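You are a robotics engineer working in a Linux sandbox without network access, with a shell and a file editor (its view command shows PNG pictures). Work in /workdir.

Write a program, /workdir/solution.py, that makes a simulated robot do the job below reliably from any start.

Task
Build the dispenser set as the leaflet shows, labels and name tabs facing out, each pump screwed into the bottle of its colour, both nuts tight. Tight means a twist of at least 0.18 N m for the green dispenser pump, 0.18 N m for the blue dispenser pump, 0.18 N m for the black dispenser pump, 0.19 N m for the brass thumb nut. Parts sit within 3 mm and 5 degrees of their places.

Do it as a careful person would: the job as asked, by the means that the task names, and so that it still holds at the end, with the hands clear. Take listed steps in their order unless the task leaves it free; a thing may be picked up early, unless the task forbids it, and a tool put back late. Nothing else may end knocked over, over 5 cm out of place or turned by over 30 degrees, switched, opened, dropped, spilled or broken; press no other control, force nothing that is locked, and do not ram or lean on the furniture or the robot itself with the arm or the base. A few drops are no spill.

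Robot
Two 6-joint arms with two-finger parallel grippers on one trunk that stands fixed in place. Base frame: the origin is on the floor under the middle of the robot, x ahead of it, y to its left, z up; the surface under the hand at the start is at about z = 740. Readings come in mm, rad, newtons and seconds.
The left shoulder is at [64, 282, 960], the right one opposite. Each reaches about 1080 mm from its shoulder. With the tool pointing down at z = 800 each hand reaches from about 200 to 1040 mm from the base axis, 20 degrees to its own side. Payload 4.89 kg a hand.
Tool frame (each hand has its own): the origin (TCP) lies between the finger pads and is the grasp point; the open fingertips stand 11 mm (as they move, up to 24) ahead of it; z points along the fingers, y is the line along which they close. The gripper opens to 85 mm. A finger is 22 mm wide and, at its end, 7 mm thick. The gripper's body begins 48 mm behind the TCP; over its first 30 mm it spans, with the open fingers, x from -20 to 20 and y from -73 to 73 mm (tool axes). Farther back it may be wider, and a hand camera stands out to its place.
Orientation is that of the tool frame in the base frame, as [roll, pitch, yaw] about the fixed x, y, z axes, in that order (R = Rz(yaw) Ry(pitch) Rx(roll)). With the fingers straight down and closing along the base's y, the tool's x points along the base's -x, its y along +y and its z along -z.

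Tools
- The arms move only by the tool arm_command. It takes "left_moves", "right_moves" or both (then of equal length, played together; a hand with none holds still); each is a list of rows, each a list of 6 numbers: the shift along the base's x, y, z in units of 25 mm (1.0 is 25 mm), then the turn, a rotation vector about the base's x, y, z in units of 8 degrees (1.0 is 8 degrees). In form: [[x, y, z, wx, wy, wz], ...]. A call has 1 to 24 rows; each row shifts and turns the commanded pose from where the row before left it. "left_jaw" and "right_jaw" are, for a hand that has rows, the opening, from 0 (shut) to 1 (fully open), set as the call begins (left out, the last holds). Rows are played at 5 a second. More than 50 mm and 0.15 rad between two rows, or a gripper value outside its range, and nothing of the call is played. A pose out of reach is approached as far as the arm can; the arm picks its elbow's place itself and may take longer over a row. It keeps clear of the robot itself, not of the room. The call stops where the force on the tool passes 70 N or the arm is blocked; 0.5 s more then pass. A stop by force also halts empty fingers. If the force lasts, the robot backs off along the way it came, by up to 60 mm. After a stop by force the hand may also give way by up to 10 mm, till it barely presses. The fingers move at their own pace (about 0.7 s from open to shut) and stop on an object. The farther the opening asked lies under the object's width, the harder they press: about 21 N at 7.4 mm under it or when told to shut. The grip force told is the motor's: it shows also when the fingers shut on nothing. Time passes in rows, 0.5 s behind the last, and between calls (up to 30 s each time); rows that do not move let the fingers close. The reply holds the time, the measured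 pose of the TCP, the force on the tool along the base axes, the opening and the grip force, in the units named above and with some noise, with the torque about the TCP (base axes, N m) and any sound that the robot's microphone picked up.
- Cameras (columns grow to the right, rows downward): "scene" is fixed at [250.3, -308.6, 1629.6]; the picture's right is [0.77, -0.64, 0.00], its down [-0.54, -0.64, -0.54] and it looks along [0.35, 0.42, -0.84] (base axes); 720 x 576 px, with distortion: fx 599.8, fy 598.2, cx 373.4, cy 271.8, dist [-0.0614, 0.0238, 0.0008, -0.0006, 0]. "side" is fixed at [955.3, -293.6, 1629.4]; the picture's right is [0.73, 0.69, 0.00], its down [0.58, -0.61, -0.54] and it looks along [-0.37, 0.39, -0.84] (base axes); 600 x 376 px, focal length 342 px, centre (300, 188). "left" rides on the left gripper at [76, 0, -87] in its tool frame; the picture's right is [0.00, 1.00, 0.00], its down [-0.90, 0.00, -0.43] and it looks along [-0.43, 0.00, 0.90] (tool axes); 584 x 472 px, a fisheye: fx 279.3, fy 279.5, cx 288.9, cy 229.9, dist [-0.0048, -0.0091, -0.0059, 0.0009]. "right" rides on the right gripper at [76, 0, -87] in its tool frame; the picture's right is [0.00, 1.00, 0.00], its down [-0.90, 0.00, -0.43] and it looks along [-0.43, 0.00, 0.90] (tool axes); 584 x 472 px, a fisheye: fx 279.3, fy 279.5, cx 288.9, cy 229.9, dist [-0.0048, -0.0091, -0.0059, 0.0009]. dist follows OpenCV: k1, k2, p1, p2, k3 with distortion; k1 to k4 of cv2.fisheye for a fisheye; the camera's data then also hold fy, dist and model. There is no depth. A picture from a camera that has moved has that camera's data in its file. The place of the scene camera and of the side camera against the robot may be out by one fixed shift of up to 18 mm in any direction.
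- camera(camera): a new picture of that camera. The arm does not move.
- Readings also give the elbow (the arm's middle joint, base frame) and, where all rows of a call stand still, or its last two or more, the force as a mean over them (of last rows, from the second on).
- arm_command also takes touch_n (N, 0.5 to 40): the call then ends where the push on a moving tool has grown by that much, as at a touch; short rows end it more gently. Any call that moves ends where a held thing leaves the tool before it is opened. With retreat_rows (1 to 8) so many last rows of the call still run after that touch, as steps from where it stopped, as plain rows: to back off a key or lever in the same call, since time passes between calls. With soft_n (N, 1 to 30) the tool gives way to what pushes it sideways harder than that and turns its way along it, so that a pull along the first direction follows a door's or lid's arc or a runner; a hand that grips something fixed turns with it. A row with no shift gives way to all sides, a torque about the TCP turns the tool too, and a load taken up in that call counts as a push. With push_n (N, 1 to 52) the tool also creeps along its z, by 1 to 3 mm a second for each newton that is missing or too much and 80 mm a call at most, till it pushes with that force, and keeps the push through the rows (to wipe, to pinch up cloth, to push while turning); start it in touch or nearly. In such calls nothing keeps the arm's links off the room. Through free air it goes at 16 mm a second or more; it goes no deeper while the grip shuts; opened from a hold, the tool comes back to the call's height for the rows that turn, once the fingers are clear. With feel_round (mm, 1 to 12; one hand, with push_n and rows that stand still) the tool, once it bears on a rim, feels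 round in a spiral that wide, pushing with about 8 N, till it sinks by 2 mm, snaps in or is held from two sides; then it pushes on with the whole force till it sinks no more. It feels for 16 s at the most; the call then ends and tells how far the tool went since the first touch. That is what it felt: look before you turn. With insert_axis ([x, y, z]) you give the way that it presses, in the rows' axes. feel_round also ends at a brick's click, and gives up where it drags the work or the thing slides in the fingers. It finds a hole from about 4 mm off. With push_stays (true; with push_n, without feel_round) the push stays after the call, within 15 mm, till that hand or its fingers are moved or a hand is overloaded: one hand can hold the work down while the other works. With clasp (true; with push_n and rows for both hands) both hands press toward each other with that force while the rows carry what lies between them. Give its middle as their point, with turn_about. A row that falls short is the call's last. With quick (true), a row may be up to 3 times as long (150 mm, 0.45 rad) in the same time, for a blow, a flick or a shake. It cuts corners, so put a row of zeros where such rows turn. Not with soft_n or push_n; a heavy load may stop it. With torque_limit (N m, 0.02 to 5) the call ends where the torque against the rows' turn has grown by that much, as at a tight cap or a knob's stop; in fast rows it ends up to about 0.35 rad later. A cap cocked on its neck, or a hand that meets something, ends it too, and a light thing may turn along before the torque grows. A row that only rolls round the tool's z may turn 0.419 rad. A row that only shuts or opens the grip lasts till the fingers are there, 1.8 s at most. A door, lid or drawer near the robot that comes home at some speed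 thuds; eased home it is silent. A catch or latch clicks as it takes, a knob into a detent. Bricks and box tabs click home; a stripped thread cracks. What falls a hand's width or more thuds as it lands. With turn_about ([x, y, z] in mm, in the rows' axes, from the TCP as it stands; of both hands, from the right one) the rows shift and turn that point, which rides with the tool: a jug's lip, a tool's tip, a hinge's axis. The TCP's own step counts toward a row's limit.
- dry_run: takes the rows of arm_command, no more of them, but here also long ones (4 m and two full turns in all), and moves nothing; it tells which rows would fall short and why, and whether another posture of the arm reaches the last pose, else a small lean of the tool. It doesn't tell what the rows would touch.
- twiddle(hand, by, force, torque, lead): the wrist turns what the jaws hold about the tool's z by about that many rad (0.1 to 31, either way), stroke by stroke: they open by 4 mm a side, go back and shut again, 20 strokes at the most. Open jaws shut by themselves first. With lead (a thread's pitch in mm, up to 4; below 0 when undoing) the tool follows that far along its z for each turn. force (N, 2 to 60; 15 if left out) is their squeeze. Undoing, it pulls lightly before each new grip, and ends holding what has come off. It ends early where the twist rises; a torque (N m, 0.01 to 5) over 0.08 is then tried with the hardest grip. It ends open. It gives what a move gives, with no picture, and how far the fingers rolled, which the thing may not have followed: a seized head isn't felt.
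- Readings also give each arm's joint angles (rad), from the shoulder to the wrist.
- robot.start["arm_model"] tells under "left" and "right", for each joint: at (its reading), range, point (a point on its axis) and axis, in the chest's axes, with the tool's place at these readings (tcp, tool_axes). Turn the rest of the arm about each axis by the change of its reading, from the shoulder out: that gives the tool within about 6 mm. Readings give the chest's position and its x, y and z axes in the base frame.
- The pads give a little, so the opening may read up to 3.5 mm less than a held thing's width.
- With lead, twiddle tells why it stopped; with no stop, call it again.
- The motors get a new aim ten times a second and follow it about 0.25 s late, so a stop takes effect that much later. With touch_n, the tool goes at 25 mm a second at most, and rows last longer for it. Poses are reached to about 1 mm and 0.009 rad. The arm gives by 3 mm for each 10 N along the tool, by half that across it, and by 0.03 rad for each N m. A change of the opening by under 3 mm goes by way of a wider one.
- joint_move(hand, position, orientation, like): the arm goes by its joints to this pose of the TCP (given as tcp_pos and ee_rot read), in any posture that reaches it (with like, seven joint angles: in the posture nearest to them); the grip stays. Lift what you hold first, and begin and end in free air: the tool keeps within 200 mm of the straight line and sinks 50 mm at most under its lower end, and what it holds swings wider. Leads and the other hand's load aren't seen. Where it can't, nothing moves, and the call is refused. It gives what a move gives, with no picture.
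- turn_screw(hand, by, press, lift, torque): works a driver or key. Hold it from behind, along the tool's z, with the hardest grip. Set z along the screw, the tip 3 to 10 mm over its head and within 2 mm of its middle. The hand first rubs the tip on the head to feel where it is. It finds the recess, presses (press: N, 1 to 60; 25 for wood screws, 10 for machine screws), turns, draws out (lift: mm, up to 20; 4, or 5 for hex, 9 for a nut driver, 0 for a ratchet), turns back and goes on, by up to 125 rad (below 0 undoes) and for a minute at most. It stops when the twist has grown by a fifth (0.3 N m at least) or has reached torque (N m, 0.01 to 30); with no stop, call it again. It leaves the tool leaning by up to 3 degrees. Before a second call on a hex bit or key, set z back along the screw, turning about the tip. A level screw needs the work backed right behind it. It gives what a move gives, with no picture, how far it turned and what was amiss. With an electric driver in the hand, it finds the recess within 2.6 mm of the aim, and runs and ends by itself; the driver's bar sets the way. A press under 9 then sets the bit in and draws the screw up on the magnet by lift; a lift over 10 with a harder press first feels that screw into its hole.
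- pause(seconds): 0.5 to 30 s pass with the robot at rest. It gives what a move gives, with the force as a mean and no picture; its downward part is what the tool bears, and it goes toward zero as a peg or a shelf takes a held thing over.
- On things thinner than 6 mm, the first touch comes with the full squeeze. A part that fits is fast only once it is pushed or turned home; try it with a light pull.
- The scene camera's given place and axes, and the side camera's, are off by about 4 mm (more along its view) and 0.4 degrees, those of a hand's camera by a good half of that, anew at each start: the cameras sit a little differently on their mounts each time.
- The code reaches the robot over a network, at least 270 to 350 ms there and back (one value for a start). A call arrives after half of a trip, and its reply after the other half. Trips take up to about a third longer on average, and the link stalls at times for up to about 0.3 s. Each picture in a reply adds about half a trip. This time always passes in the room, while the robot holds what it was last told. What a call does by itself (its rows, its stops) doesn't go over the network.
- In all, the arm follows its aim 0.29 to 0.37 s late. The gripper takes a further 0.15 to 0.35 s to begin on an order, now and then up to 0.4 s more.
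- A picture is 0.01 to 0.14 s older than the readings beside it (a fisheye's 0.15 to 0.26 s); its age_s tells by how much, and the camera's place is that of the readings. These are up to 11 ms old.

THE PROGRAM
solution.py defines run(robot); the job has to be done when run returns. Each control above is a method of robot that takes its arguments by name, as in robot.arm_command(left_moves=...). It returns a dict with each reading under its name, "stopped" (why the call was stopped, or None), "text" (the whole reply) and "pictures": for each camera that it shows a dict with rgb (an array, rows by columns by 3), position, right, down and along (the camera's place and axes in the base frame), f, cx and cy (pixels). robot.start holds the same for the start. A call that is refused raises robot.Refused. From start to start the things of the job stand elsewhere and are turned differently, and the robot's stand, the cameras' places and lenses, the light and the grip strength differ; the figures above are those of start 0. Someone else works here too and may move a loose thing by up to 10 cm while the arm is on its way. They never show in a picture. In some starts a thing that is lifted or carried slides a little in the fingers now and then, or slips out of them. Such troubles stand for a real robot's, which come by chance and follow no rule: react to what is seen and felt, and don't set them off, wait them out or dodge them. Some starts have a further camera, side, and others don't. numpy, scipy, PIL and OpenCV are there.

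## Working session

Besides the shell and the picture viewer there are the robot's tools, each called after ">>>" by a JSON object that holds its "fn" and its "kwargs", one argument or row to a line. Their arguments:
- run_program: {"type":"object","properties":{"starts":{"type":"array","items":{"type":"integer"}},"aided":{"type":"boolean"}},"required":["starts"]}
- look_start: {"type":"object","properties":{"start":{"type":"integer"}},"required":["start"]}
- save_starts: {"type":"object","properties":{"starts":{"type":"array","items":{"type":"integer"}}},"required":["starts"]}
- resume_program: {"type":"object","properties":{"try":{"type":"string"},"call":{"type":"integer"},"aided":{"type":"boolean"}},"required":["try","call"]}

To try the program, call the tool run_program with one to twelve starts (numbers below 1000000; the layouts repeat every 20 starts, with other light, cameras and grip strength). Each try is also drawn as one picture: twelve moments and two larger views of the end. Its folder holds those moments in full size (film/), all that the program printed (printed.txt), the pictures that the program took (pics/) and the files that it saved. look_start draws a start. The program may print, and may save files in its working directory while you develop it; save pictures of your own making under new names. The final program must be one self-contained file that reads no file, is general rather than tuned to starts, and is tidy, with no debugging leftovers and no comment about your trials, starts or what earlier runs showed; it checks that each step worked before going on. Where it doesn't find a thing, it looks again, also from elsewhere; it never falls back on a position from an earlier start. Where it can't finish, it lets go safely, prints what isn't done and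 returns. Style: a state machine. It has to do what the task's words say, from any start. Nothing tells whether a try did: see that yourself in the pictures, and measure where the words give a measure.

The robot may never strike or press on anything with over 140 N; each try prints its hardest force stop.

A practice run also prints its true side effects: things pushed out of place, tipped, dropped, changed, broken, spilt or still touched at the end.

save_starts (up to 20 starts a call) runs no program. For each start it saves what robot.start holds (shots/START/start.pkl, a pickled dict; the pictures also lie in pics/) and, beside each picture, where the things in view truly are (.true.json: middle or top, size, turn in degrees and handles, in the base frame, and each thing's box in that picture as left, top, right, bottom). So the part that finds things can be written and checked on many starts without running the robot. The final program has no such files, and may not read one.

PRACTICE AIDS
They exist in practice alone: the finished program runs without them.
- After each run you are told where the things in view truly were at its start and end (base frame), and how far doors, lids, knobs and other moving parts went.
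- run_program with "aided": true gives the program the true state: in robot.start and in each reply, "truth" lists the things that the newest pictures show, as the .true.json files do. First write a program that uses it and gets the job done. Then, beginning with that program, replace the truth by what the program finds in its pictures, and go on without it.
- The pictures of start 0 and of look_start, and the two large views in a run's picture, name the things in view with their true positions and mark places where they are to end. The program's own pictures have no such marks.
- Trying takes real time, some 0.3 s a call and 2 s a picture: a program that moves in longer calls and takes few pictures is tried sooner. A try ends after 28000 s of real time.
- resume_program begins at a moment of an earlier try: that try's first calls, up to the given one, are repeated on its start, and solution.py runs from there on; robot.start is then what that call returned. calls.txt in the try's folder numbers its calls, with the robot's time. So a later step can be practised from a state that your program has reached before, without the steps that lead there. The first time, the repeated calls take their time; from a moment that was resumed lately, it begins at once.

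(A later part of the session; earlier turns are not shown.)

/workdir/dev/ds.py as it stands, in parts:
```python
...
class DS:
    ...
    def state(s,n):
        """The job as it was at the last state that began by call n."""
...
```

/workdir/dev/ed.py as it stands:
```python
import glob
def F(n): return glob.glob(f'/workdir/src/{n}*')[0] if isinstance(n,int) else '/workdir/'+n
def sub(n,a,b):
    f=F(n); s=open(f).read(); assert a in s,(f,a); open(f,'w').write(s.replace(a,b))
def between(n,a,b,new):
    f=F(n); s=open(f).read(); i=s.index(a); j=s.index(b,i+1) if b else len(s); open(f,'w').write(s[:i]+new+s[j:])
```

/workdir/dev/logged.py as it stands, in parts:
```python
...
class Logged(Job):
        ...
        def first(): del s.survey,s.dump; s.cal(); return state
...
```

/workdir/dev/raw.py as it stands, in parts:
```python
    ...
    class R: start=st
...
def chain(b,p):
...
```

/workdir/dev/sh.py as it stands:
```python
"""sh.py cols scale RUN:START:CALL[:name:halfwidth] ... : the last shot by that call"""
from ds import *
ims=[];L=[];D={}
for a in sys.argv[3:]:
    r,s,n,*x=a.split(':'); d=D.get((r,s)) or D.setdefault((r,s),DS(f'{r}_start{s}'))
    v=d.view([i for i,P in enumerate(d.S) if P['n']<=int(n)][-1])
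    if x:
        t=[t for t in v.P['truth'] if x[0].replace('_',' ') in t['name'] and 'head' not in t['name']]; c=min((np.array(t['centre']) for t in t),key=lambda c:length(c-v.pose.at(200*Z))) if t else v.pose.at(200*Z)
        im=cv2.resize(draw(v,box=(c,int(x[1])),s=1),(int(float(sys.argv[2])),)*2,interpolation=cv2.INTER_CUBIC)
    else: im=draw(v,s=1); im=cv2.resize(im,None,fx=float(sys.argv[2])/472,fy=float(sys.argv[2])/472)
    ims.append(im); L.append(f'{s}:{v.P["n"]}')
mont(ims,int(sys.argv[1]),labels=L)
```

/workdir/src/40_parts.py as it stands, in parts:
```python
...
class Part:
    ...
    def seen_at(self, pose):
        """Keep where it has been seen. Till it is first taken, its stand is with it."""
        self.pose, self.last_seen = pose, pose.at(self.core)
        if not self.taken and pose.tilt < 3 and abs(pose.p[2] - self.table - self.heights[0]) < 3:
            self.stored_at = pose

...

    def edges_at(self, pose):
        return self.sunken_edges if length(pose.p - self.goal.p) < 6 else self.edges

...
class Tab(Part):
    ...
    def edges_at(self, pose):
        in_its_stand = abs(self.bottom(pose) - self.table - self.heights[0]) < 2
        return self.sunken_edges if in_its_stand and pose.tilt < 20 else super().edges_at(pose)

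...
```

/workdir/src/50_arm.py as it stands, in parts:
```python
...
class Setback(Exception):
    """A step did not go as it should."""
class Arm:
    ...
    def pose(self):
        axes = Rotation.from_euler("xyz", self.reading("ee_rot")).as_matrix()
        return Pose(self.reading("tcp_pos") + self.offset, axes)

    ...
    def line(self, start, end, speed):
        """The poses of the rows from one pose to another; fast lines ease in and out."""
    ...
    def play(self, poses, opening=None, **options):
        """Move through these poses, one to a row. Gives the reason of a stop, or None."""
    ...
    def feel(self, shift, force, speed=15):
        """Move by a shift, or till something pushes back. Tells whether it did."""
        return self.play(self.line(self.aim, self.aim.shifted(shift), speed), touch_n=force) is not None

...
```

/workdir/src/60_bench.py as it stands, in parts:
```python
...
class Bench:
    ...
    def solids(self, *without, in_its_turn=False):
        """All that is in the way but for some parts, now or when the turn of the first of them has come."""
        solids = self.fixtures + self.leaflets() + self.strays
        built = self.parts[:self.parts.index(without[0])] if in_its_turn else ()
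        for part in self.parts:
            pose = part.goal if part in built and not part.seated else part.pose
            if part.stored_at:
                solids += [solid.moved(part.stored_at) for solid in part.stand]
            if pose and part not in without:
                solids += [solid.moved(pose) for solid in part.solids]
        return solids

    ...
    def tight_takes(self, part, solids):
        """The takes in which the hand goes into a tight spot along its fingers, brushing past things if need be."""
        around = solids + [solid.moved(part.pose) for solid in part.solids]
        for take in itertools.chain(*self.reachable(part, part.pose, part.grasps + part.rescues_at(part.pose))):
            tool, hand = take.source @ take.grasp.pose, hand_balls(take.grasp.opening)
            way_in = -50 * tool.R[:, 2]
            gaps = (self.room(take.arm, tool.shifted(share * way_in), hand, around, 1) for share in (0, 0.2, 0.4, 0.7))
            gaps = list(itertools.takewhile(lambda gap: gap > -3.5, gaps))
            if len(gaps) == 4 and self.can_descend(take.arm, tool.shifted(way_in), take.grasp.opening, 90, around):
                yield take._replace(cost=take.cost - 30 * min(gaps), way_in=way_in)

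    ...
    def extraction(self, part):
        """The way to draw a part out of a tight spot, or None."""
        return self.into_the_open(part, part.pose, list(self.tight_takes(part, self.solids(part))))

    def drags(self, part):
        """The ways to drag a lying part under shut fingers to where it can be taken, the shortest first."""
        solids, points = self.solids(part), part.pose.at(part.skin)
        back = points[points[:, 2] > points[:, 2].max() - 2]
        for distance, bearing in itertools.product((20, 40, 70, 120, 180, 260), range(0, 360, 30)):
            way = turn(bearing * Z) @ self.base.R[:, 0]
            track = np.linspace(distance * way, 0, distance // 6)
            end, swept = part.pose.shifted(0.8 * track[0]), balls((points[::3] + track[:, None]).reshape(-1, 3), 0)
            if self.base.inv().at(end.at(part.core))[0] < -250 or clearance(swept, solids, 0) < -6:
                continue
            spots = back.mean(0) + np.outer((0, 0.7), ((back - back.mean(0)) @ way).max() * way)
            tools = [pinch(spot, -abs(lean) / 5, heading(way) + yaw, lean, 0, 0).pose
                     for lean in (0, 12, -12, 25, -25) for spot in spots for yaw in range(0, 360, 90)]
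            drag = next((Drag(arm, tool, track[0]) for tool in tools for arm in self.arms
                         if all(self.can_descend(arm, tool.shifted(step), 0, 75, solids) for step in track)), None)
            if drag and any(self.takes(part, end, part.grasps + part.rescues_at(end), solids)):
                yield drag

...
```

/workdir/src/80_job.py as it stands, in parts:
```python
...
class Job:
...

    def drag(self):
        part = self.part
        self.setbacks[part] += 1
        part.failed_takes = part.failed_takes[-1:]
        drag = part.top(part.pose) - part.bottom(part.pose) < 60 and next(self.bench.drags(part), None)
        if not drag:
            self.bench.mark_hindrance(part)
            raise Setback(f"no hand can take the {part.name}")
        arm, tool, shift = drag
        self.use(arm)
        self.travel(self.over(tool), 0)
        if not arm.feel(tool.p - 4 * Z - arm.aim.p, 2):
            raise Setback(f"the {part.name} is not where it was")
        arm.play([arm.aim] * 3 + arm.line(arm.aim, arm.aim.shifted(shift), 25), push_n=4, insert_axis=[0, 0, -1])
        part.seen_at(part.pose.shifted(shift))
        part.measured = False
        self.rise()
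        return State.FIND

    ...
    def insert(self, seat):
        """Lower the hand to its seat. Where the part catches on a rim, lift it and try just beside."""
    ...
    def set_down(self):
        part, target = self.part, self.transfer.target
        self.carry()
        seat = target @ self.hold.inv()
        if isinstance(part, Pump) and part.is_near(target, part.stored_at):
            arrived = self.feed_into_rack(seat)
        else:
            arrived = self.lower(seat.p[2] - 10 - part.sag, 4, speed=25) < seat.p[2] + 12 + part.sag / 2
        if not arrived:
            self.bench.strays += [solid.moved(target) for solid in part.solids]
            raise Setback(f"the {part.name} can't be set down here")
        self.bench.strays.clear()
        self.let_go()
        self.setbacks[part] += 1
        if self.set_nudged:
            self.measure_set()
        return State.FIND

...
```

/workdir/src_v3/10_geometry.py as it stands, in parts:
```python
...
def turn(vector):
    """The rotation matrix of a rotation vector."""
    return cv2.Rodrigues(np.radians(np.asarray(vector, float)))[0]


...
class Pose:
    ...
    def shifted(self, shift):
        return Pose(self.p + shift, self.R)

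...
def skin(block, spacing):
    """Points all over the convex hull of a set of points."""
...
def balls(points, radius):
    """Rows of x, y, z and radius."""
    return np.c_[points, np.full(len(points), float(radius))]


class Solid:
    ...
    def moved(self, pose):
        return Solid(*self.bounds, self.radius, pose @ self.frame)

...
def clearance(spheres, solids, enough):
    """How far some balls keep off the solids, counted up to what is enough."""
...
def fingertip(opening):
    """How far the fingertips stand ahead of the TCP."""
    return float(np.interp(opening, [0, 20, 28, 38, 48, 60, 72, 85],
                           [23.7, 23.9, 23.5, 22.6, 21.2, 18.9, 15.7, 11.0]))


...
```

```bash
cd /workdir/dev; export OMP_NUM_THREADS=1 OPENBLAS_NUM_THREADS=1; cat > k3.py <<'E'
from ds import *
from raw import chain
for run,n in (('022_start702',177),('022_start702',199),('019_start616',120)):
    j=DS(run).state(n); B,p=j.bench,j.part; print(p.name,p.pose,'base',B.base,'bar',B.parts[3].pose, 'trough',B.parts[9].pose)
    t=B.extraction(p)
    if t: tool=t.source@t.grasp.pose; print(tool, 180-tool.tilt, t.grasp.width,t.grasp.opening,t.cost, 'tip',tool.at(fingertip(30)*Z), tool.R[:,1])
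    ts=sorted(B.tight_takes(p,B.solids(p)),key=lambda t:t.cost)
    for t in ts[:12]:
        tool=t.source@t.grasp.pose; print('   ',t.arm.side,tool,t.grasp.width,t.grasp.opening,round(t.cost))
E
python3 k3.py; python3 sh.py 3 480 022:702:171 022:702:174 022:702:177
```

```text
blue bottle [665.3, 104.2, 761.4] yaw 1.9 tilt 90.0 base [784.3, -0.1, 739.2] yaw -0.0 tilt 0.0 bar [626.5, -0.4, 753.2] yaw 91.6 tilt 0.0 trough [533.2, -31.0, 739.2] yaw 90.7 tilt 0.0
[659.8, -25.4, 776.4] yaw -70.6 tilt 136.5 43.51415697316668 24 30 227.20414241877927 tip [670.49 -13.35 759.46] [-0.84 -0.03 -0.55]
    left [662.9, -14.9, 781.0] yaw 91.9 tilt 161.9 24 30 157
    right [662.9, -14.9, 781.0] yaw -88.1 tilt 161.9 24 30 157
    right [662.9, -14.9, 781.0] yaw 91.9 tilt 161.9 24 30 158
    left [662.9, -14.9, 781.0] yaw -88.1 tilt 161.9 24 30 158
    left [658.0, -15.1, 778.7] yaw 91.9 tilt 146.9 24 38 170
    right [658.0, -15.1, 778.7] yaw -88.1 tilt 146.9 24 38 170
    right [658.0, -15.1, 778.7] yaw 91.9 tilt 146.9 24 38 171
    left [658.0, -15.1, 778.7] yaw -88.1 tilt 146.9 24 38 171
    left [658.0, -15.1, 778.7] yaw 91.9 tilt 146.9 24 30 183
    right [658.0, -15.1, 778.7] yaw -88.1 tilt 146.9 24 30 184
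    right [658.0, -15.1, 778.7] yaw 91.9 tilt 146.9 24 30 184
    left [658.0, -15.1, 778.7] yaw -88.1 tilt 146.9 24 30 185
blue bottle [666.7, 104.4, 760.4] yaw 2.0 tilt 90.1 base [784.3, -0.1, 739.2] yaw -0.0 tilt 0.0 bar [626.5, -0.4, 753.2] yaw 91.6 tilt 0.0 trough [533.2, -31.0, 739.2] yaw 90.7 tilt 0.0
[661.8, -25.2, 775.5] yaw 108.7 tilt 137.6 42.356921488197315 24 30 234.34329522406463 tip [671.91 -13.2  758.27] [0.85 0.03 0.52]
    left [665.0, -14.8, 780.1] yaw 92.0 tilt 163.7 24 30 166
    right [665.0, -14.8, 780.1] yaw -88.0 tilt 163.7 24 30 166
    right [665.0, -14.8, 780.1] yaw 92.0 tilt 163.7 24 30 167
    left [665.0, -14.8, 780.1] yaw -88.0 tilt 163.7 24 30 167
    left [660.0, -14.9, 777.9] yaw 92.0 tilt 148.7 24 30 173
    right [660.0, -14.9, 777.9] yaw -88.0 tilt 148.7 24 30 173
    right [660.0, -14.9, 777.9] yaw 92.0 tilt 148.7 24 30 174
    left [660.0, -14.9, 777.9] yaw -88.0 tilt 148.7 24 30 174
    left [660.0, -14.9, 777.9] yaw 92.0 tilt 148.7 24 38 175
    right [660.0, -14.9, 777.9] yaw -88.0 tilt 148.7 24 38 175
    right [660.0, -14.9, 777.9] yaw 92.0 tilt 148.7 24 38 176
    left [660.0, -14.9, 777.9] yaw -88.0 tilt 148.7 24 38 176
black bottle [620.8, 64.6, 761.0] yaw 179.8 tilt 90.5 base [734.5, 0.4, 739.4] yaw -0.1 tilt 0.0 bar [571.5, 8.0, 753.4] yaw 92.6 tilt 0.0 trough [493.8, 26.1, 739.4] yaw 91.9 tilt 0.0
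[611.2, -54.6, 778.0] yaw -89.7 tilt 150.5 29.505576339970446 24 38 167.31048767380233 tip [622.73 -54.38 757.72] [-0.87 -0.   -0.49]
    right [611.2, -54.6, 778.0] yaw -89.7 tilt 150.5 24 38 164
    left [611.2, -54.6, 778.0] yaw -89.7 tilt 150.5 24 38 165
    left [616.3, -54.6, 780.0] yaw 90.3 tilt 165.5 24 30 166
    left [611.2, -54.6, 778.0] yaw 90.3 tilt 150.5 24 38 166
    right [616.3, -54.6, 780.0] yaw 90.3 tilt 165.5 24 30 167
    right [611.2, -54.6, 778.0] yaw 90.3 tilt 150.5 24 38 167
    right [616.3, -54.6, 780.0] yaw -89.7 tilt 165.5 24 30 168
    left [616.3, -54.6, 780.0] yaw -89.7 tilt 165.5 24 30 169
    left [611.2, -54.6, 778.0] yaw 90.3 tilt 150.5 24 30 178
    right [611.2, -54.6, 778.0] yaw 90.3 tilt 150.5 24 30 179
    right [611.2, -54.6, 778.0] yaw -89.7 tilt 150.5 24 30 183
    left [611.2, -54.6, 778.0] yaw -89.7 tilt 150.5 24 30 184
```

View /workdir/v/a.png

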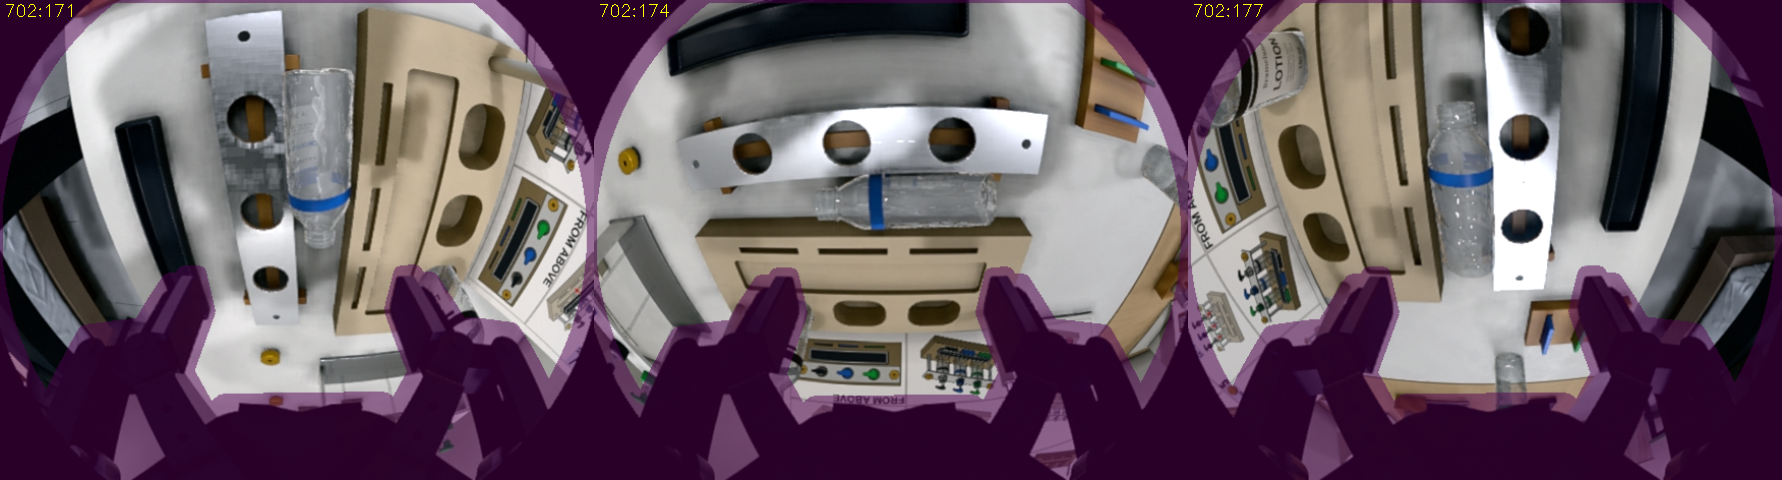

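```bash
cd /workdir/dev; export OMP_NUM_THREADS=1 OPENBLAS_NUM_THREADS=1; cp -r ../src ../src_v4; cat > /tmp/e.py <<'E'
import sys; sys.path.insert(0,'/workdir/dev')
from ed import *
sub(60,"lambda gap: gap > -3.5","lambda gap: gap > -2.5")
between(60,"    def drags(self, part):","            spots = back.mean(0)",'''    def can_slide(self, part, track):
        """Whether a part can go through these shifts and at most brush past things, be they thick or thin."""
        own = part.pose.at(part.skin[::3]) + track[:, None]
        foreign = np.vstack([other.pose.at(other.skin[::3]) for other in self.parts if other.pose and other is not part])
        return min(clearance(balls(points.reshape(-1, 3), 0), solids, 0) for points, solids in (
            (own, self.solids(part)), (foreign - track[:, None], part.solids_at(part.pose)))) > -6

    def drags(self, part):
        """The ways to drag a lying part under shut fingers to where it can be taken, the shortest first."""
        solids, points = self.solids(part), part.pose.at(part.skin)
        back = points[points[:, 2] > points[:, 2].max() - 2]
        for distance, bearing in itertools.product((20, 40, 70, 120, 180, 260), range(0, 360, 30)):
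            way = turn(bearing * Z) @ self.base.R[:, 0]
            track = np.linspace(distance * way, 0, distance // 6)
            end = part.pose.shifted(0.8 * track[0])
            if self.base.inv().at(end.at(part.core))[0] < -250 or not self.can_slide(part, track):
                continue
''')
sub(40,"    def edges_at(self, pose):\n        return self.sunken_edges if length","    def solids_at(self, pose):\n        return [solid.moved(pose) for solid in self.solids]\n\n    def edges_at(self, pose):\n        return self.sunken_edges if length")
sub(60,"[solid.moved(pose) for solid in part.solids]","part.solids_at(pose)")
sub(60,"[solid.moved(part.pose) for solid in part.solids]","part.solids_at(part.pose)")
sub(80,"[solid.moved(target) for solid in part.solids]","part.solids_at(target)")
between(80,"        if not arm.feel(tool.p - 4 * Z - arm.aim.p, 2):","        part.seen_at(part.pose.shifted(shift))",'''        if arm.feel(tool.p - 4 * Z - arm.aim.p, 2):
            arm.play([arm.aim] * 3 + arm.line(arm.aim, arm.aim.shifted(shift), 25), push_n=4, insert_axis=[0, 0, -1])
        elif isinstance(part, Bar):
            arm.feel(shift, 8, speed=25)
        else:
            raise Setback(f"the {part.name} is not where it was")
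''')
sub(80,"    def drag(self):\n","    def drag(self):\n        \"\"\"The fingers press on the part's back, or hook into the bar's middle hole.\"\"\"\n")
E
python3 /tmp/e.py; cat > k3.py <<'E'
from ds import *
from raw import chain
for run,n in (('022_start702',177),('022_start702',199),('022_start702',220),('019_start616',120),('019_start608',356),('022_start714',335)):
    j=DS(run).state(n); B,p=j.bench,j.part; print(p.name,p.pose,chain(B,p))
    u=next(B.drags(p),None); print('   ',u and (u.tool,u.shift))
E
python3 k3.py; ./bl 022 714 300 600 170
```

```text
blue bottle [665.3, 104.2, 761.4] yaw 1.9 tilt 90.0  PUSHl[  -0. -180.]l0 rw24c119l35>t0l60 OK 17s
    ([664.3, 56.2, 806.8] yaw 90.0 tilt 180.0, array([  -0.11, -180.  ,    0.  ]))
blue bottle [666.7, 104.4, 760.4] yaw 2.0 tilt 90.1  PUSHl[  -0. -180.]l0 rw24c118l34>t0l60 OK 17s
    ([666.4, 56.4, 805.8] yaw 90.0 tilt 180.0, array([  -0.11, -180.  ,    0.  ]))
blue bottle [670.2, 104.5, 761.6] yaw -0.8 tilt 90.0  PUSHl[  -0. -180.]l0 rw24c117l32>t0l60 OK 17s
    ([666.5, 52.3, 807.7] yaw 90.0 tilt 180.0, array([  -0.11, -180.  ,    0.  ]))
black bottle [620.8, 64.6, 761.0] yaw 179.8 tilt 90.5  PUSHl[  -0. -180.]l0 Xrw24c127l45>t90l0 lw49c47l30>t0l60 OK 33s
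    ([622.3, 15.6, 806.5] yaw 89.9 tilt 180.0, array([  -0.21, -180.  ,    0.  ]))
green bottle [864.2, 27.0, 760.6] yaw -2.2 tilt 90.0  PUSHl[ 0. 70.]l12 rw24c73l12>t90l30 rw49c42l45>t0l45 OK 25s
    ([865.1, -16.3, 808.2] yaw 89.9 tilt 168.0, array([ 0.08, 70.  ,  0.  ]))
#300 set q 0.91 0.92 green bottle [635,-28,745] -90 t0.2 | T ([635,-28,746] -90 t0,0)
#305 over q 0.90 0.90 locking bar [472,-151,753] -91 t0.0 | T ([473,-151,754] -91 t0,0)
#307 TR left w 48 tool [472,-151,767] 88 t180 to [634,-100,853] -90 t0.0 tool [634,-100,867] 90 t180.0
#310 DROP locking bar [627,-100,902] -90 t0.0
#312 SETBACK DROP locking bar
#326 set q 0.93 0.94 black bottle [635,-172,745] -89 t0.4 | T ([636,-172,746] -90 t0,0)
#326 set q 0.92 0.92 blue bottle [635,-100,745] -90 t0.2 | T ([636,-100,746] -90 t0,0)
#326 set q 0.91 0.95 green bottle [635,-28,745] -90 t0.2 | T ([636,-28,746] -90 t0,0)
#337 guess q 0.39 0.37 locking bar [593,-100,772] 90 t0.0 | T ([593,-101,772] -90 t0,0)
#348 measure q 0.24 0.21 locking bar [592,-100,772] 90 t0.0 | T ([593,-101,772] -90 t0,0)
#353 SETBACK the locking bar is not where it was
#357 guess q 0.24 0.21 locking bar [592,-100,772] 90 t0.0 | T ([593,-101,772] -90 t0,0)
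#367 measure q 0.17 0.16 locking bar [592,-101,773] 90 t0.0 | T ([593,-101,772] -90 t0,0)
#370 SETBACK the locking bar is not where it was
#374 guess q 0.17 0.16 locking bar [592,-101,773] 90 t0.0 | T ([593,-101,772] -90 t0,0)
#384 measure q 0.31 0.17 locking bar [592,-101,773] 90 t0.0 | T ([593,-101,772] -90 t0,0)
#387 SETBACK the locking bar is not where it was
#391 guess q 0.31 0.17 locking bar [592,-101,773] 90 t0.0 | T ([593,-101,772] -90 t0,0)
#401 measure q 0.23 0.15 locking bar [592,-101,773] 90 t0.0 | T ([593,-101,772] -90 t0,0)
#404 SETBACK the locking bar is not where it was
#411 over q 0.90 0.90 black pump [590,-380,854] -90 t0.0 | T ([591,-379,855] -90 t0,0)
#414 TR right w 28 tool [590,-379,883] 89 t180 to [634,-172,863] 86 t0.0 tool [634,-172,892] -94 t180.0
#417 DROP black pump [620,-238,1006] 29 t0.0
#419 SETBACK DROP black pump
#432 set q 0.85 0.93 black bottle [635,-172,745] -88 t0.2 | T ([636,-172,746] -90 t0,0)
#432 set q 0.89 0.91 blue bottle [635,-100,745] -89 t0.1 | T ([636,-100,746] -90 t0,0)
#432 set q 0.88 0.91 green bottle [635,-28,745] -91 t0.2 | T ([636,-28,746] -90 t0,0)
#442 guess q 0.94 0.96 black pump [671,-251,753] 98 t90 | T ([629,-257,844] 98 t0,90)
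#453 measure q 0.07 0.12 black pump [671,-251,754] 98 t90 | T ([629,-257,844] 98 t0,90)
#455 r 8 [686,-257,792] [-1.053] w 0.0 g21 F [0.8,0.3,1.5] STOP8 
#457 guess q 0.07 0.12 black pump [654,-261,754] 98 t90 | T ([626,-252,844] 91 t0,90)
#468 measure q 0.03 0.04 black pump [669,-252,753] 90 t90 | T ([626,-252,844] 91 t0,90)
#474 r 11 [678,-251,793] [-3.128] w 41 g0 F [-0.4,0,0.5] STOP8 
#474 SETBACK the fingers met something over the black pump
#477 guess q 0.03 0.04 black pump [669,-252,753] 90 t90 | T ([626,-252,844] 91 t0,90)
#486 measure q 0.03 0.03 black pump [668,-251,754] 90 t90 | T ([626,-252,844] 91 t0,90)
#494 r 11 [678,-243,790] [-3.131] w 41 g0 F [0.5,0.5,-0.8] STOP9 
#494 SETBACK the fingers met something over the black pump
#497 guess q 0.03 0.03 black pump [668,-251,754] 90 t90 | T ([626,-253,844] 92 t0,90)
#507 measure q 0.12 0.12 black pump [668,-251,754] 91 t90 | T ([626,-253,844] 92 t0,90)
#514 l 10 [677,-241,799] [0.038] w 34 g0 F [-0.3,0.6,0.3] STOP7 
#514 SETBACK the fingers met something over the black pump
#518 guess q 0.12 0.12 black pump [668,-251,754] 91 t90 | T ([626,-253,844] 92 t0,90)
#529 measure q 0.06 0.08 black pump [669,-251,753] 91 t90 | T ([626,-253,844] 92 t0,90)
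#533 r 8 [679,-257,792] [2.614] w 0.0 g21 F [0,0.1,1] STOP8 
#535 guess q 0.06 0.08 black pump [659,-269,753] 91 t90 | T ([625,-251,844] 90 t0,90)
#545 measure q 0.09 0.09 black pump [668,-252,754] 90 t90 | T ([625,-251,844] 90 t0,90)
#553 TR right w 28 tool [677,-248,772] -179 t168 to [389,-296,753] 180 t90 tool [392,-287,771] -90 t171.0
#555 r 10 [677,-247,779] [-3.137] w 27 g26 F [0.7,-1.5,0.3] STOP4 
#556 r 13 [676,-246,838] [-3.137] w 0.1 g16 F [0.5,-0.2,-0.3] STOP8 the held thing left the tool
#556 SETBACK the right was STOP8 the held thing left the tool
#569 set q 0.85 0.94 black bottle [635,-172,745] -88 t0.1 | T ([635,-172,746] -90 t0,0)
#569 set q 0.87 0.91 blue bottle [635,-100,746] -91 t0.4 | T ([635,-100,746] -90 t0,0)
#569 set q 0.88 0.92 green bottle [635,-28,745] -92 t0.3 | T ([635,-28,746] -90 t0,0)
#579 guess q 0.95 0.96 black pump [667,-252,753] 93 t90 | T ([623,-254,845] 93 t0,90)
#589 measure q 0.06 0.09 black pump [667,-252,753] 92 t90 | T ([623,-254,845] 93 t0,90)
#589 SETBACK no hand can take the black pump
#592 guess q 0.06 0.09 black pump [667,-252,753] 92 t90 | T ([623,-254,845] 93 t0,90)Traceback (most recent call last):
  File "/workdir/dev/k3.py", line 4, in <module>
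    j=DS(run).state(n); B,p=j.bench,j.part; print(p.name,p.pose,chain(B,p))
                                                                ~~~~~^^^^^
  File "/workdir/dev/raw.py", line 27, in chain
    if b.delivery(p,p.pose): s+=' OK'; break
       ~~~~~~~~~~^^^^^^^^^^
  File "/workdir/src/60_bench.py", line 229, in delivery
    takes = self.takes(part, pose, part.grasps, solids) if pose.tilt < 3 else ()
                                                           ^^^^^^^^^
AttributeError: 'NoneType' object has no attribute 'tilt'
```

```bash
cd /workdir/dev; export OMP_NUM_THREADS=1 OPENBLAS_NUM_THREADS=1; ./bl 022 714 1280 1500 170; echo; ./bl 022 702 930 1170 170
```

```text
#1281 TR right w 54 tool [424,82,776] 176 t180 to [556,-172,761] -90 t0.0 tool [556,-172,793] 179 t180.0
#1284 DROP black tab [472,-114,775] -90 t0.0
#1286 SETBACK DROP black tab
#1299 set q 0.82 0.91 black bottle [635,-172,745] -89 t0.2 | T ([635,-172,746] -90 t0,0)
#1299 set q 0.89 0.91 blue bottle [636,-100,745] -90 t0.8 | T ([635,-101,746] -90 t0,0)
#1299 set q 0.92 0.93 green bottle [636,-28,745] -91 t0.6 | T ([635,-28,746] -90 t0,0)
#1309 guess q 0.80 0.80 black tab [467,-72,739] -95 t0.0 | T ([466,-77,740] -91 t0,16)
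#1319 measure q 0.38 0.46 black tab [466,-77,739] -91 t0.0 | T ([466,-77,740] -91 t0,16)
#1323 l 9 [464,-76,800] [-3.138] w 0.0 g21 F [0.7,0,1.1] STOP7 
#1325 guess q 0.38 0.46 black tab [486,-77,739] -91 t0.0 | T ([487,-82,740] -84 t0,102)
#1335 measure q 0.18 0.26 black tab [474,-83,748] -84 t103 | T ([488,-82,740] -85 t0,102)
#1344 TR left w 28 tool [493,-82,766] 95 t166 to [375,-279,741] -90 t90 tool [389,-279,763] 89 t180.0
#1345 SETBACK the fingers did not close on the black tab
#1349 guess q 0.18 0.26 black tab [474,-83,748] -84 t103 | T ([485,-84,740] -90 t0,104)
#1359 measure q 0.32 0.46 black tab [471,-84,748] -90 t104 | T ([485,-84,740] -90 t0,104)
#1369 TR right w 28 tool [491,-84,766] -90 t165 to [375,-279,741] -90 t90 tool [389,-279,763] -90 t180.0
#1370 SETBACK the fingers did not close on the black tab
#1373 guess q 0.32 0.46 black tab [471,-84,748] -90 t104 | T ([484,-83,740] -90 t0,104)
#1382 measure q 0.25 0.27 black tab [470,-83,749] -89 t106 | T ([484,-83,740] -90 t0,104)
#1392 TR left w 28 tool [489,-83,767] 90 t163 to [375,-279,741] -90 t90 tool [389,-279,763] 89 t180.0
#1393 SETBACK the fingers did not close on the black tab
#1397 guess q 0.25 0.27 black tab [470,-83,749] -89 t106 | T ([477,-84,740] -88 t0,104)
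#1407 measure q 0.12 0.15 black tab [463,-84,749] -88 t105 | T ([477,-84,740] -88 t0,104)
#1409 l 10 [467,-80,773] [-2.616] w 0.0 g17 F [-0.5,0.3,6.1] STOP10 
#1411 guess q 0.12 0.15 black tab [480,-74,749] -88 t105 | T ([486,-81,740] -88 t0,90)
#1421 measure q 0.06 0.07 black tab [471,-81,742] -87 t90 | T ([486,-81,740] -88 t0,90)
#1430 r 11 [488,-80,767] [-1.529] w 36 g0 F [0,0.2,1.4] STOP11 
#1430 SETBACK the fingers met something over the black tab
#1433 guess q 0.06 0.07 black tab [471,-81,742] -87 t90 | T ([486,-81,740] -88 t0,90)
#1442 measure q 0.20 0.30 black tab [471,-82,742] -87 t90 | T ([486,-81,740] -88 t0,90)
#1449 l 10 [486,-83,767] [1.613] w 37 g0 F [0,0.1,0.6] STOP10 
#1449 SETBACK the fingers met something over the black tab
#1453 guess q 0.20 0.30 black tab [471,-82,742] -87 t90 | T ([486,-81,740] -88 t0,90)
#1463 measure q 0.14 0.19 black tab [471,-81,743] -87 t92 | T ([486,-81,740] -88 t0,90)
#1466 l 10 [470,-95,768] [1.047] w 0.1 g20 F [-0.1,-0.1,0.6] STOP10 
#1468 guess q 0.14 0.19 black tab [451,-116,743] -87 t92 | T ([478,-108,740] -88 t0,90)
#1478 measure q 0.14 0.15 black tab [463,-109,742] -87 t90 | T ([478,-108,740] -88 t0,90)
#1482 over q 0.76 0.76 black tab [464,-108,742] -88 t90 | T ([478,-108,740] -88 t0,90)
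#1484 l 3 [478,-109,766] [1.604] w 36 g0 F [-0.5,0.3,0.5] STOP3 
#1488 TR left w 28 tool [477,-109,764] 92 t179 to [375,-279,741] -90 t90 tool [389,-279,763] 89 t180.0
#1490 l 2 [478,-108,772] [1.604] w 0.0 g21 F [-0.1,-0.6,-0.2] STOP2 the held thing left the tool
#1490 SETBACK the left was STOP2 the held thing left the tool

#933 set q 0.99 1.00 blue tab [706,-0.2,761] -90 t0.7 | T ([707,0,762] -90 t0,0)
#937 over q 0.98 0.98 green tab [541,216,744] -89 t0.0 | T ([543,217,745] -90 t0,0)
#942 TR left w 54 tool [542,216,776] 179 t180 to [706,72,761] -90 t0.0 tool [706,72,793] 180 t180.0
#945 DROP green tab [626,151,795] -90 t0.0
#947 SETBACK DROP green tab
#961 set q 0.93 0.94 black bottle [784,-72,744] -88 t0.3 | T ([785,-73,746] -89 t0,0)
#961 set q 0.93 0.94 green bottle [785,72,744] -90 t0.3 | T ([785,72,746] -90 t0,0)
#971 guess q 0.89 0.93 green tab [610,186,742] 45 t90 | T ([621,176,740] -134 t0,90)
#981 measure q 0.14 0.19 green tab [610,186,742] 45 t90 | T ([621,176,740] -134 t0,90)
#983 l 9 [620,180,768] [3.14] w 0.0 g22 F [0.8,-0.1,0.2] STOP9 
#985 guess q 0.14 0.19 green tab [630,186,742] 45 t90 | T ([641,176,740] -134 t0,90)
#995 measure q 0.10 0.15 green tab [630,185,741] 45 t90 | T ([641,176,740] -134 t0,90)
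#998 over q 0.90 0.90 green tab [630,185,741] 45 t90 | T ([641,176,740] -134 t0,90)
#1003 TR left w 28 tool [640,175,763] -134 t180 to [552,0.1,741] -90 t90 tool [538,0.1,763] 90 t180.0
#1009 held q 0.03 0.01 green tab [553,0.4,791] -89 t90 | T ([539,-1,790] 90 t0,90)
#1010 l 13 [539,1.7,764] [1.574] w 27 g31 F [-0.1,0.1,1.2] STOP13 
#1012 guess q 0.03 0.01 green tab [553,1.5,741] -89 t90 | T ([540,0,740] 90 t0,90)
#1022 measure q 0.12 0.14 green tab [553,0.3,741] -89 t90 | T ([540,0,740] 90 t0,90)
#1026 over q 0.64 0.64 green tab [553,0.3,741] -89 t90 | T ([540,0,740] 90 t0,90)
#1034 TR left w 54 tool [526,0.2,761] 0.5 t135 to [554,0.1,739] 90 t0.0 tool [534,0.1,765] 180 t135.0
#1040 held q 0.94 0.91 green tab [553,0.9,788] 89 t0.3 | T ([553,1,788] -90 t0,180)
#1041 l 12 [533,1.2,766] [3.134] w 53 g32 F [1.2,-0.4,2.1] STOP12 
#1043 guess q 0.94 0.91 green tab [554,1.4,740] 89 t0.3 | T ([553,1,740] -90 t0,180)
#1053 measure q 0.28 0.34 green tab [553,1,739] 89 t0.0 | T ([553,1,740] -90 t0,180)
#1057 over q 1.00 1.00 green tab [553,0.9,739] 90 t0.0 | T ([553,1,740] -90 t0,180)
#1061 TR left w 54 tool [553,1,771] -0.1 t180 to [706,72,761] -90 t0.0 tool [706,72,793] 180 t180.0
#1067 held q 1.00 0.97 green tab [708,72,810] -90 t0.0 | T ([708,72,811] 90 t0,180)
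#1071 l 8 [707,72,793] [3.141] w 53 g31 F [0.8,-0.1,1.8] STOP8 
#1083 set q 1.00 1.00 green tab [706,72,788] -90 t178 | T ([707,72,762] 90 t0,180)
#1083 SETBACK the green tab does not sit in its place
#1086 guess q 1.00 1.00 green tab [706,72,788] -90 t178 | T ([707,72,762] 90 t0,180)
#1096 measure q 0.44 0.64 green tab [706,72,788] -89 t180 | T ([707,72,762] 90 t0,180)
#1103 l 10 [675,71,797] [-3.133] w 68 g0 F [0.1,-0.7,0.3] STOP9 
#1103 SETBACK the fingers met something over the green tab
#1106 guess q 0.44 0.64 green tab [706,72,788] -89 t180 | T ([707,72,762] 90 t0,180)
#1116 measure q 0.37 0.55 green tab [706,72,787] -89 t180 | T ([707,72,762] 90 t0,180)
#1122 l 11 [685,72,788] [-3.136] w 67 g0 F [-0.2,0.7,1.2] STOP11 
#1128 TR left w 54 tool [686,72,786] -179 t135 to [552,0.1,741] -90 t90 tool [551,0.1,761] 180 t135.0
#1129 SETBACK the fingers did not close on the green tab
#1131 l 10 [679,72,790] [-3.136] w 5.9 g0 F [-0.9,-0.3,1.6] STOP3 
#1133 guess q 0.37 0.55 green tab [706,72,787] -89 t180 | T ([709,73,762] 89 t0,180)
#1143 measure q 0.31 0.44 green tab [708,72,787] -91 t180 | T ([709,73,762] 89 t0,180)
#1147 l 10 [688,72,788] [3.126] w 68 g0 F [0.1,-0.7,0.4] STOP10 
#1152 TR left w 54 tool [688,72,786] 178 t135 to [552,0.1,741] -90 t90 tool [551,0.1,761] 180 t135.0
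#1153 SETBACK the fingers did not close on the green tab
#1155 l 9 [681,72,791] [3.129] w 10 g0 F [-0.3,-0.3,0.3] STOP2 
#1157 guess q 0.31 0.44 green tab [708,72,787] -91 t180 | T ([710,73,762] 89 t0,180)
#1167 measure q 0.45 0.69 green tab [709,72,788] -90 t180 | T ([710,73,762] 89 t0,180)
#1167 SETBACK no hand can take the green tab
```

```bash
cd /workdir/dev; export OMP_NUM_THREADS=1 OPENBLAS_NUM_THREADS=1; ./rng 022 714 1338 1346 150; ./rng 022 714 1364 1371 150;  ./rng 022 714 1424 1431 150; ./rng 022 714 1481 1491 150; python3 sh.py 4 420 022:714:1335:"black name tab":70 022:714:1359:"black name tab":70 022:714:1421:"black name tab":70 022:714:1478:"black name tab":70
```

```text
#1338 l 1 [507.5,-84.2,819.4] [1.663] w 36.0 g0 F [-0.3,-0.1,0.7] 
#1339 l 1 {touch_n: 4} [506.4,-83,815.5] [1.663] w 36.0 g0 F [-0.1,-1.2,-0.8] 
#1340 l 11 {touch_n: 4} [493.1,-83.3,767.8] [1.663] w 36.0 g0 F [0.6,0.1,1.4] 
#1341 l 3 [494.6,-82.8,767.7] [1.663] w 36.1 g0 F [0.1,0.1,2.5] 
#1342 l 3 [494.5,-82.4,767.7] [1.663] w 36.1 g0 F [0.7,-1.1,3.2] 
#1343 l 3 [494.9,-82.4,767.5] [1.663] w 36.6 g0 F [-0.3,1.3,4] 
#1344 l 3 [494.3,-82.5,767.7] [1.665] w 36.6 g0 F [-0.2,2.5,4.9] 
#1344 TRANSFER left w 28 tool [493.7,-82.7,766.9] 95.2 t166.1 to [375.7,-279.8,741.9] -90.1 t90.0 tool [389.7,-279.8,763.9] 89.9 t180.0
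#1345 l 3 {jaw: 0.0} [495.7,-82.7,771.6] [1.667] w 12.4 g26 F [2.93,1.06,10.7] 
#1345 SETBACK the fingers did not close on the black name tab
#1345 STATE RECOVER black name tab 3101.6 2257 394
#1346 l 3 {jaw: 0.22} [495.4,-82.6,771.4] [1.667] w 18.1 g0 F [-0.05,0.1,0.11] 
#1364 r 1 {touch_n: 4} [504.6,-86,814.9] [-1.572] w 36.1 g0 F [0,-0.5,0.2] 
#1365 r 3 [504.3,-84.6,815.4] [-1.572] w 36.1 g0 F [-0.8,-0.2,0.3] 
#1366 r 11 {touch_n: 4} [491.8,-84.2,768] [-1.572] w 36.1 g0 F [0.6,0.9,1.3] 
#1367 r 3 [492.2,-84.5,767.7] [-1.572] w 36.1 g0 F [0.2,0,3.8] 
#1368 r 3 [492,-83.9,767.7] [-1.574] w 36.1 g0 F [1.5,-1.7,6.7] 
#1369 r 3 [491.8,-83.8,767.7] [-1.574] w 36.1 g0 F [2.5,-1.8,7.7] 
#1369 TRANSFER right w 28 tool [491.1,-84.5,766.5] -90.3 t165.1 to [375.7,-279.8,741.9] -90.1 t90.0 tool [389.7,-279.8,763.9] -90.1 t180.0
#1370 r 3 {jaw: 0.0} [493.6,-83.3,770.7] [-1.573] w 9.5 g26 F [2.92,-1.4,13.32] 
#1370 SETBACK the fingers did not close on the black name tab
#1370 STATE RECOVER black name tab 3169.9 2290 400
#1371 r 3 {jaw: 0.18} [493.8,-83.1,770.7] [-1.573] w 16.1 g0 F [-0.01,-0.05,0.1] 
#1424 r 23 {jaw: 0.42} [488,-81.7,825.2] [-1.529] w 36.5 g0 F [0.3,0.2,0.4] 
#1425 r 1 [487.9,-81.9,818.9] [-1.529] w 36.5 g0 F [-0.4,-0.7,0.4] 
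#1426 r 1 {touch_n: 4} [488,-81.7,814.6] [-1.529] w 36.5 g0 F [-0.4,1,0.5] 
#1427 r 3 [485.7,-80.8,814.6] [-1.529] w 36.5 g0 F [0.3,-0.1,0.9] 
#1428 r 3 [485.5,-80.7,813.2] [-1.529] w 36.5 g0 F [0.5,0.5,0.1] 
#1429 r 3 [485.7,-81.3,814.8] [-1.529] w 36.5 g0 F [0.7,-0.2,0.3] 
#1430 r 11 {touch_n: 4} [488.6,-80.4,767.9] [-1.529] w 36.5 g0 F [0,0.2,1.4] STOP11 
#1430 SETBACK the fingers met something over the black name tab
#1430 STATE RECOVER black name tab 3332.8 2372 416
#1431 r 3 {jaw: 0.5} [488.5,-80.4,767.9] [-1.529] w 42.4 g0 F [-0.08,-0.05,0.25] 
#1482 shot 236 left PICK black name tab
#1482 over q 0.76 0.76 n 50 black name tab [464.1,-108.8,742.4] -88.2 t90.0 | TRUE ([478,-108,740] -88.0 t0,90)
#1483 l 2 [478.2,-109.2,779.2] [1.604] w 36.0 g0 F [-0.2,0.3,-1.2] 
#1484 l 3 {touch_n: 4} [478.5,-109,766.9] [1.604] w 36.0 g0 F [-0.5,0.3,0.5] STOP3 
#1485 l 3 [478.9,-109.1,766.5] [1.604] w 36.0 g0 F [-0.4,0.1,3.4] 
#1486 l 3 [478.7,-108.8,766.3] [1.604] w 36.0 g0 F [-0.3,0.3,6.4] 
#1487 l 3 [478.3,-108.9,766.3] [1.604] w 36.0 g0 F [1.4,3.1,7.2] 
#1488 l 3 [478.1,-108.8,766.2] [1.604] w 36.3 g1 F [0.9,-0.3,11.3] 
#1488 TRANSFER left w 28 tool [477.8,-109,764.4] 92.7 t179.0 to [375.7,-279.8,741.9] -90.1 t90.0 tool [389.7,-279.8,763.9] 89.9 t180.0
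#1489 l 3 {jaw: 0.0} [478,-108.5,767.1] [1.604] w 26.0 g27 F [-0.71,-0.61,10.76] 
#1490 l 2 [478.1,-108.5,772.8] [1.604] w 0.0 g21 F [-0.1,-0.6,-0.2] STOP2 the held thing left the tool
#1490 SETBACK the left was STOP2 the held thing left the tool
#1490 STATE RECOVER black name tab 3497.2 2463 438
#1491 l 3 {jaw: 0.0} [478.1,-108.6,772.4] [1.604] w 0.0 g21 F [0.18,-0.13,-0.36] 
```

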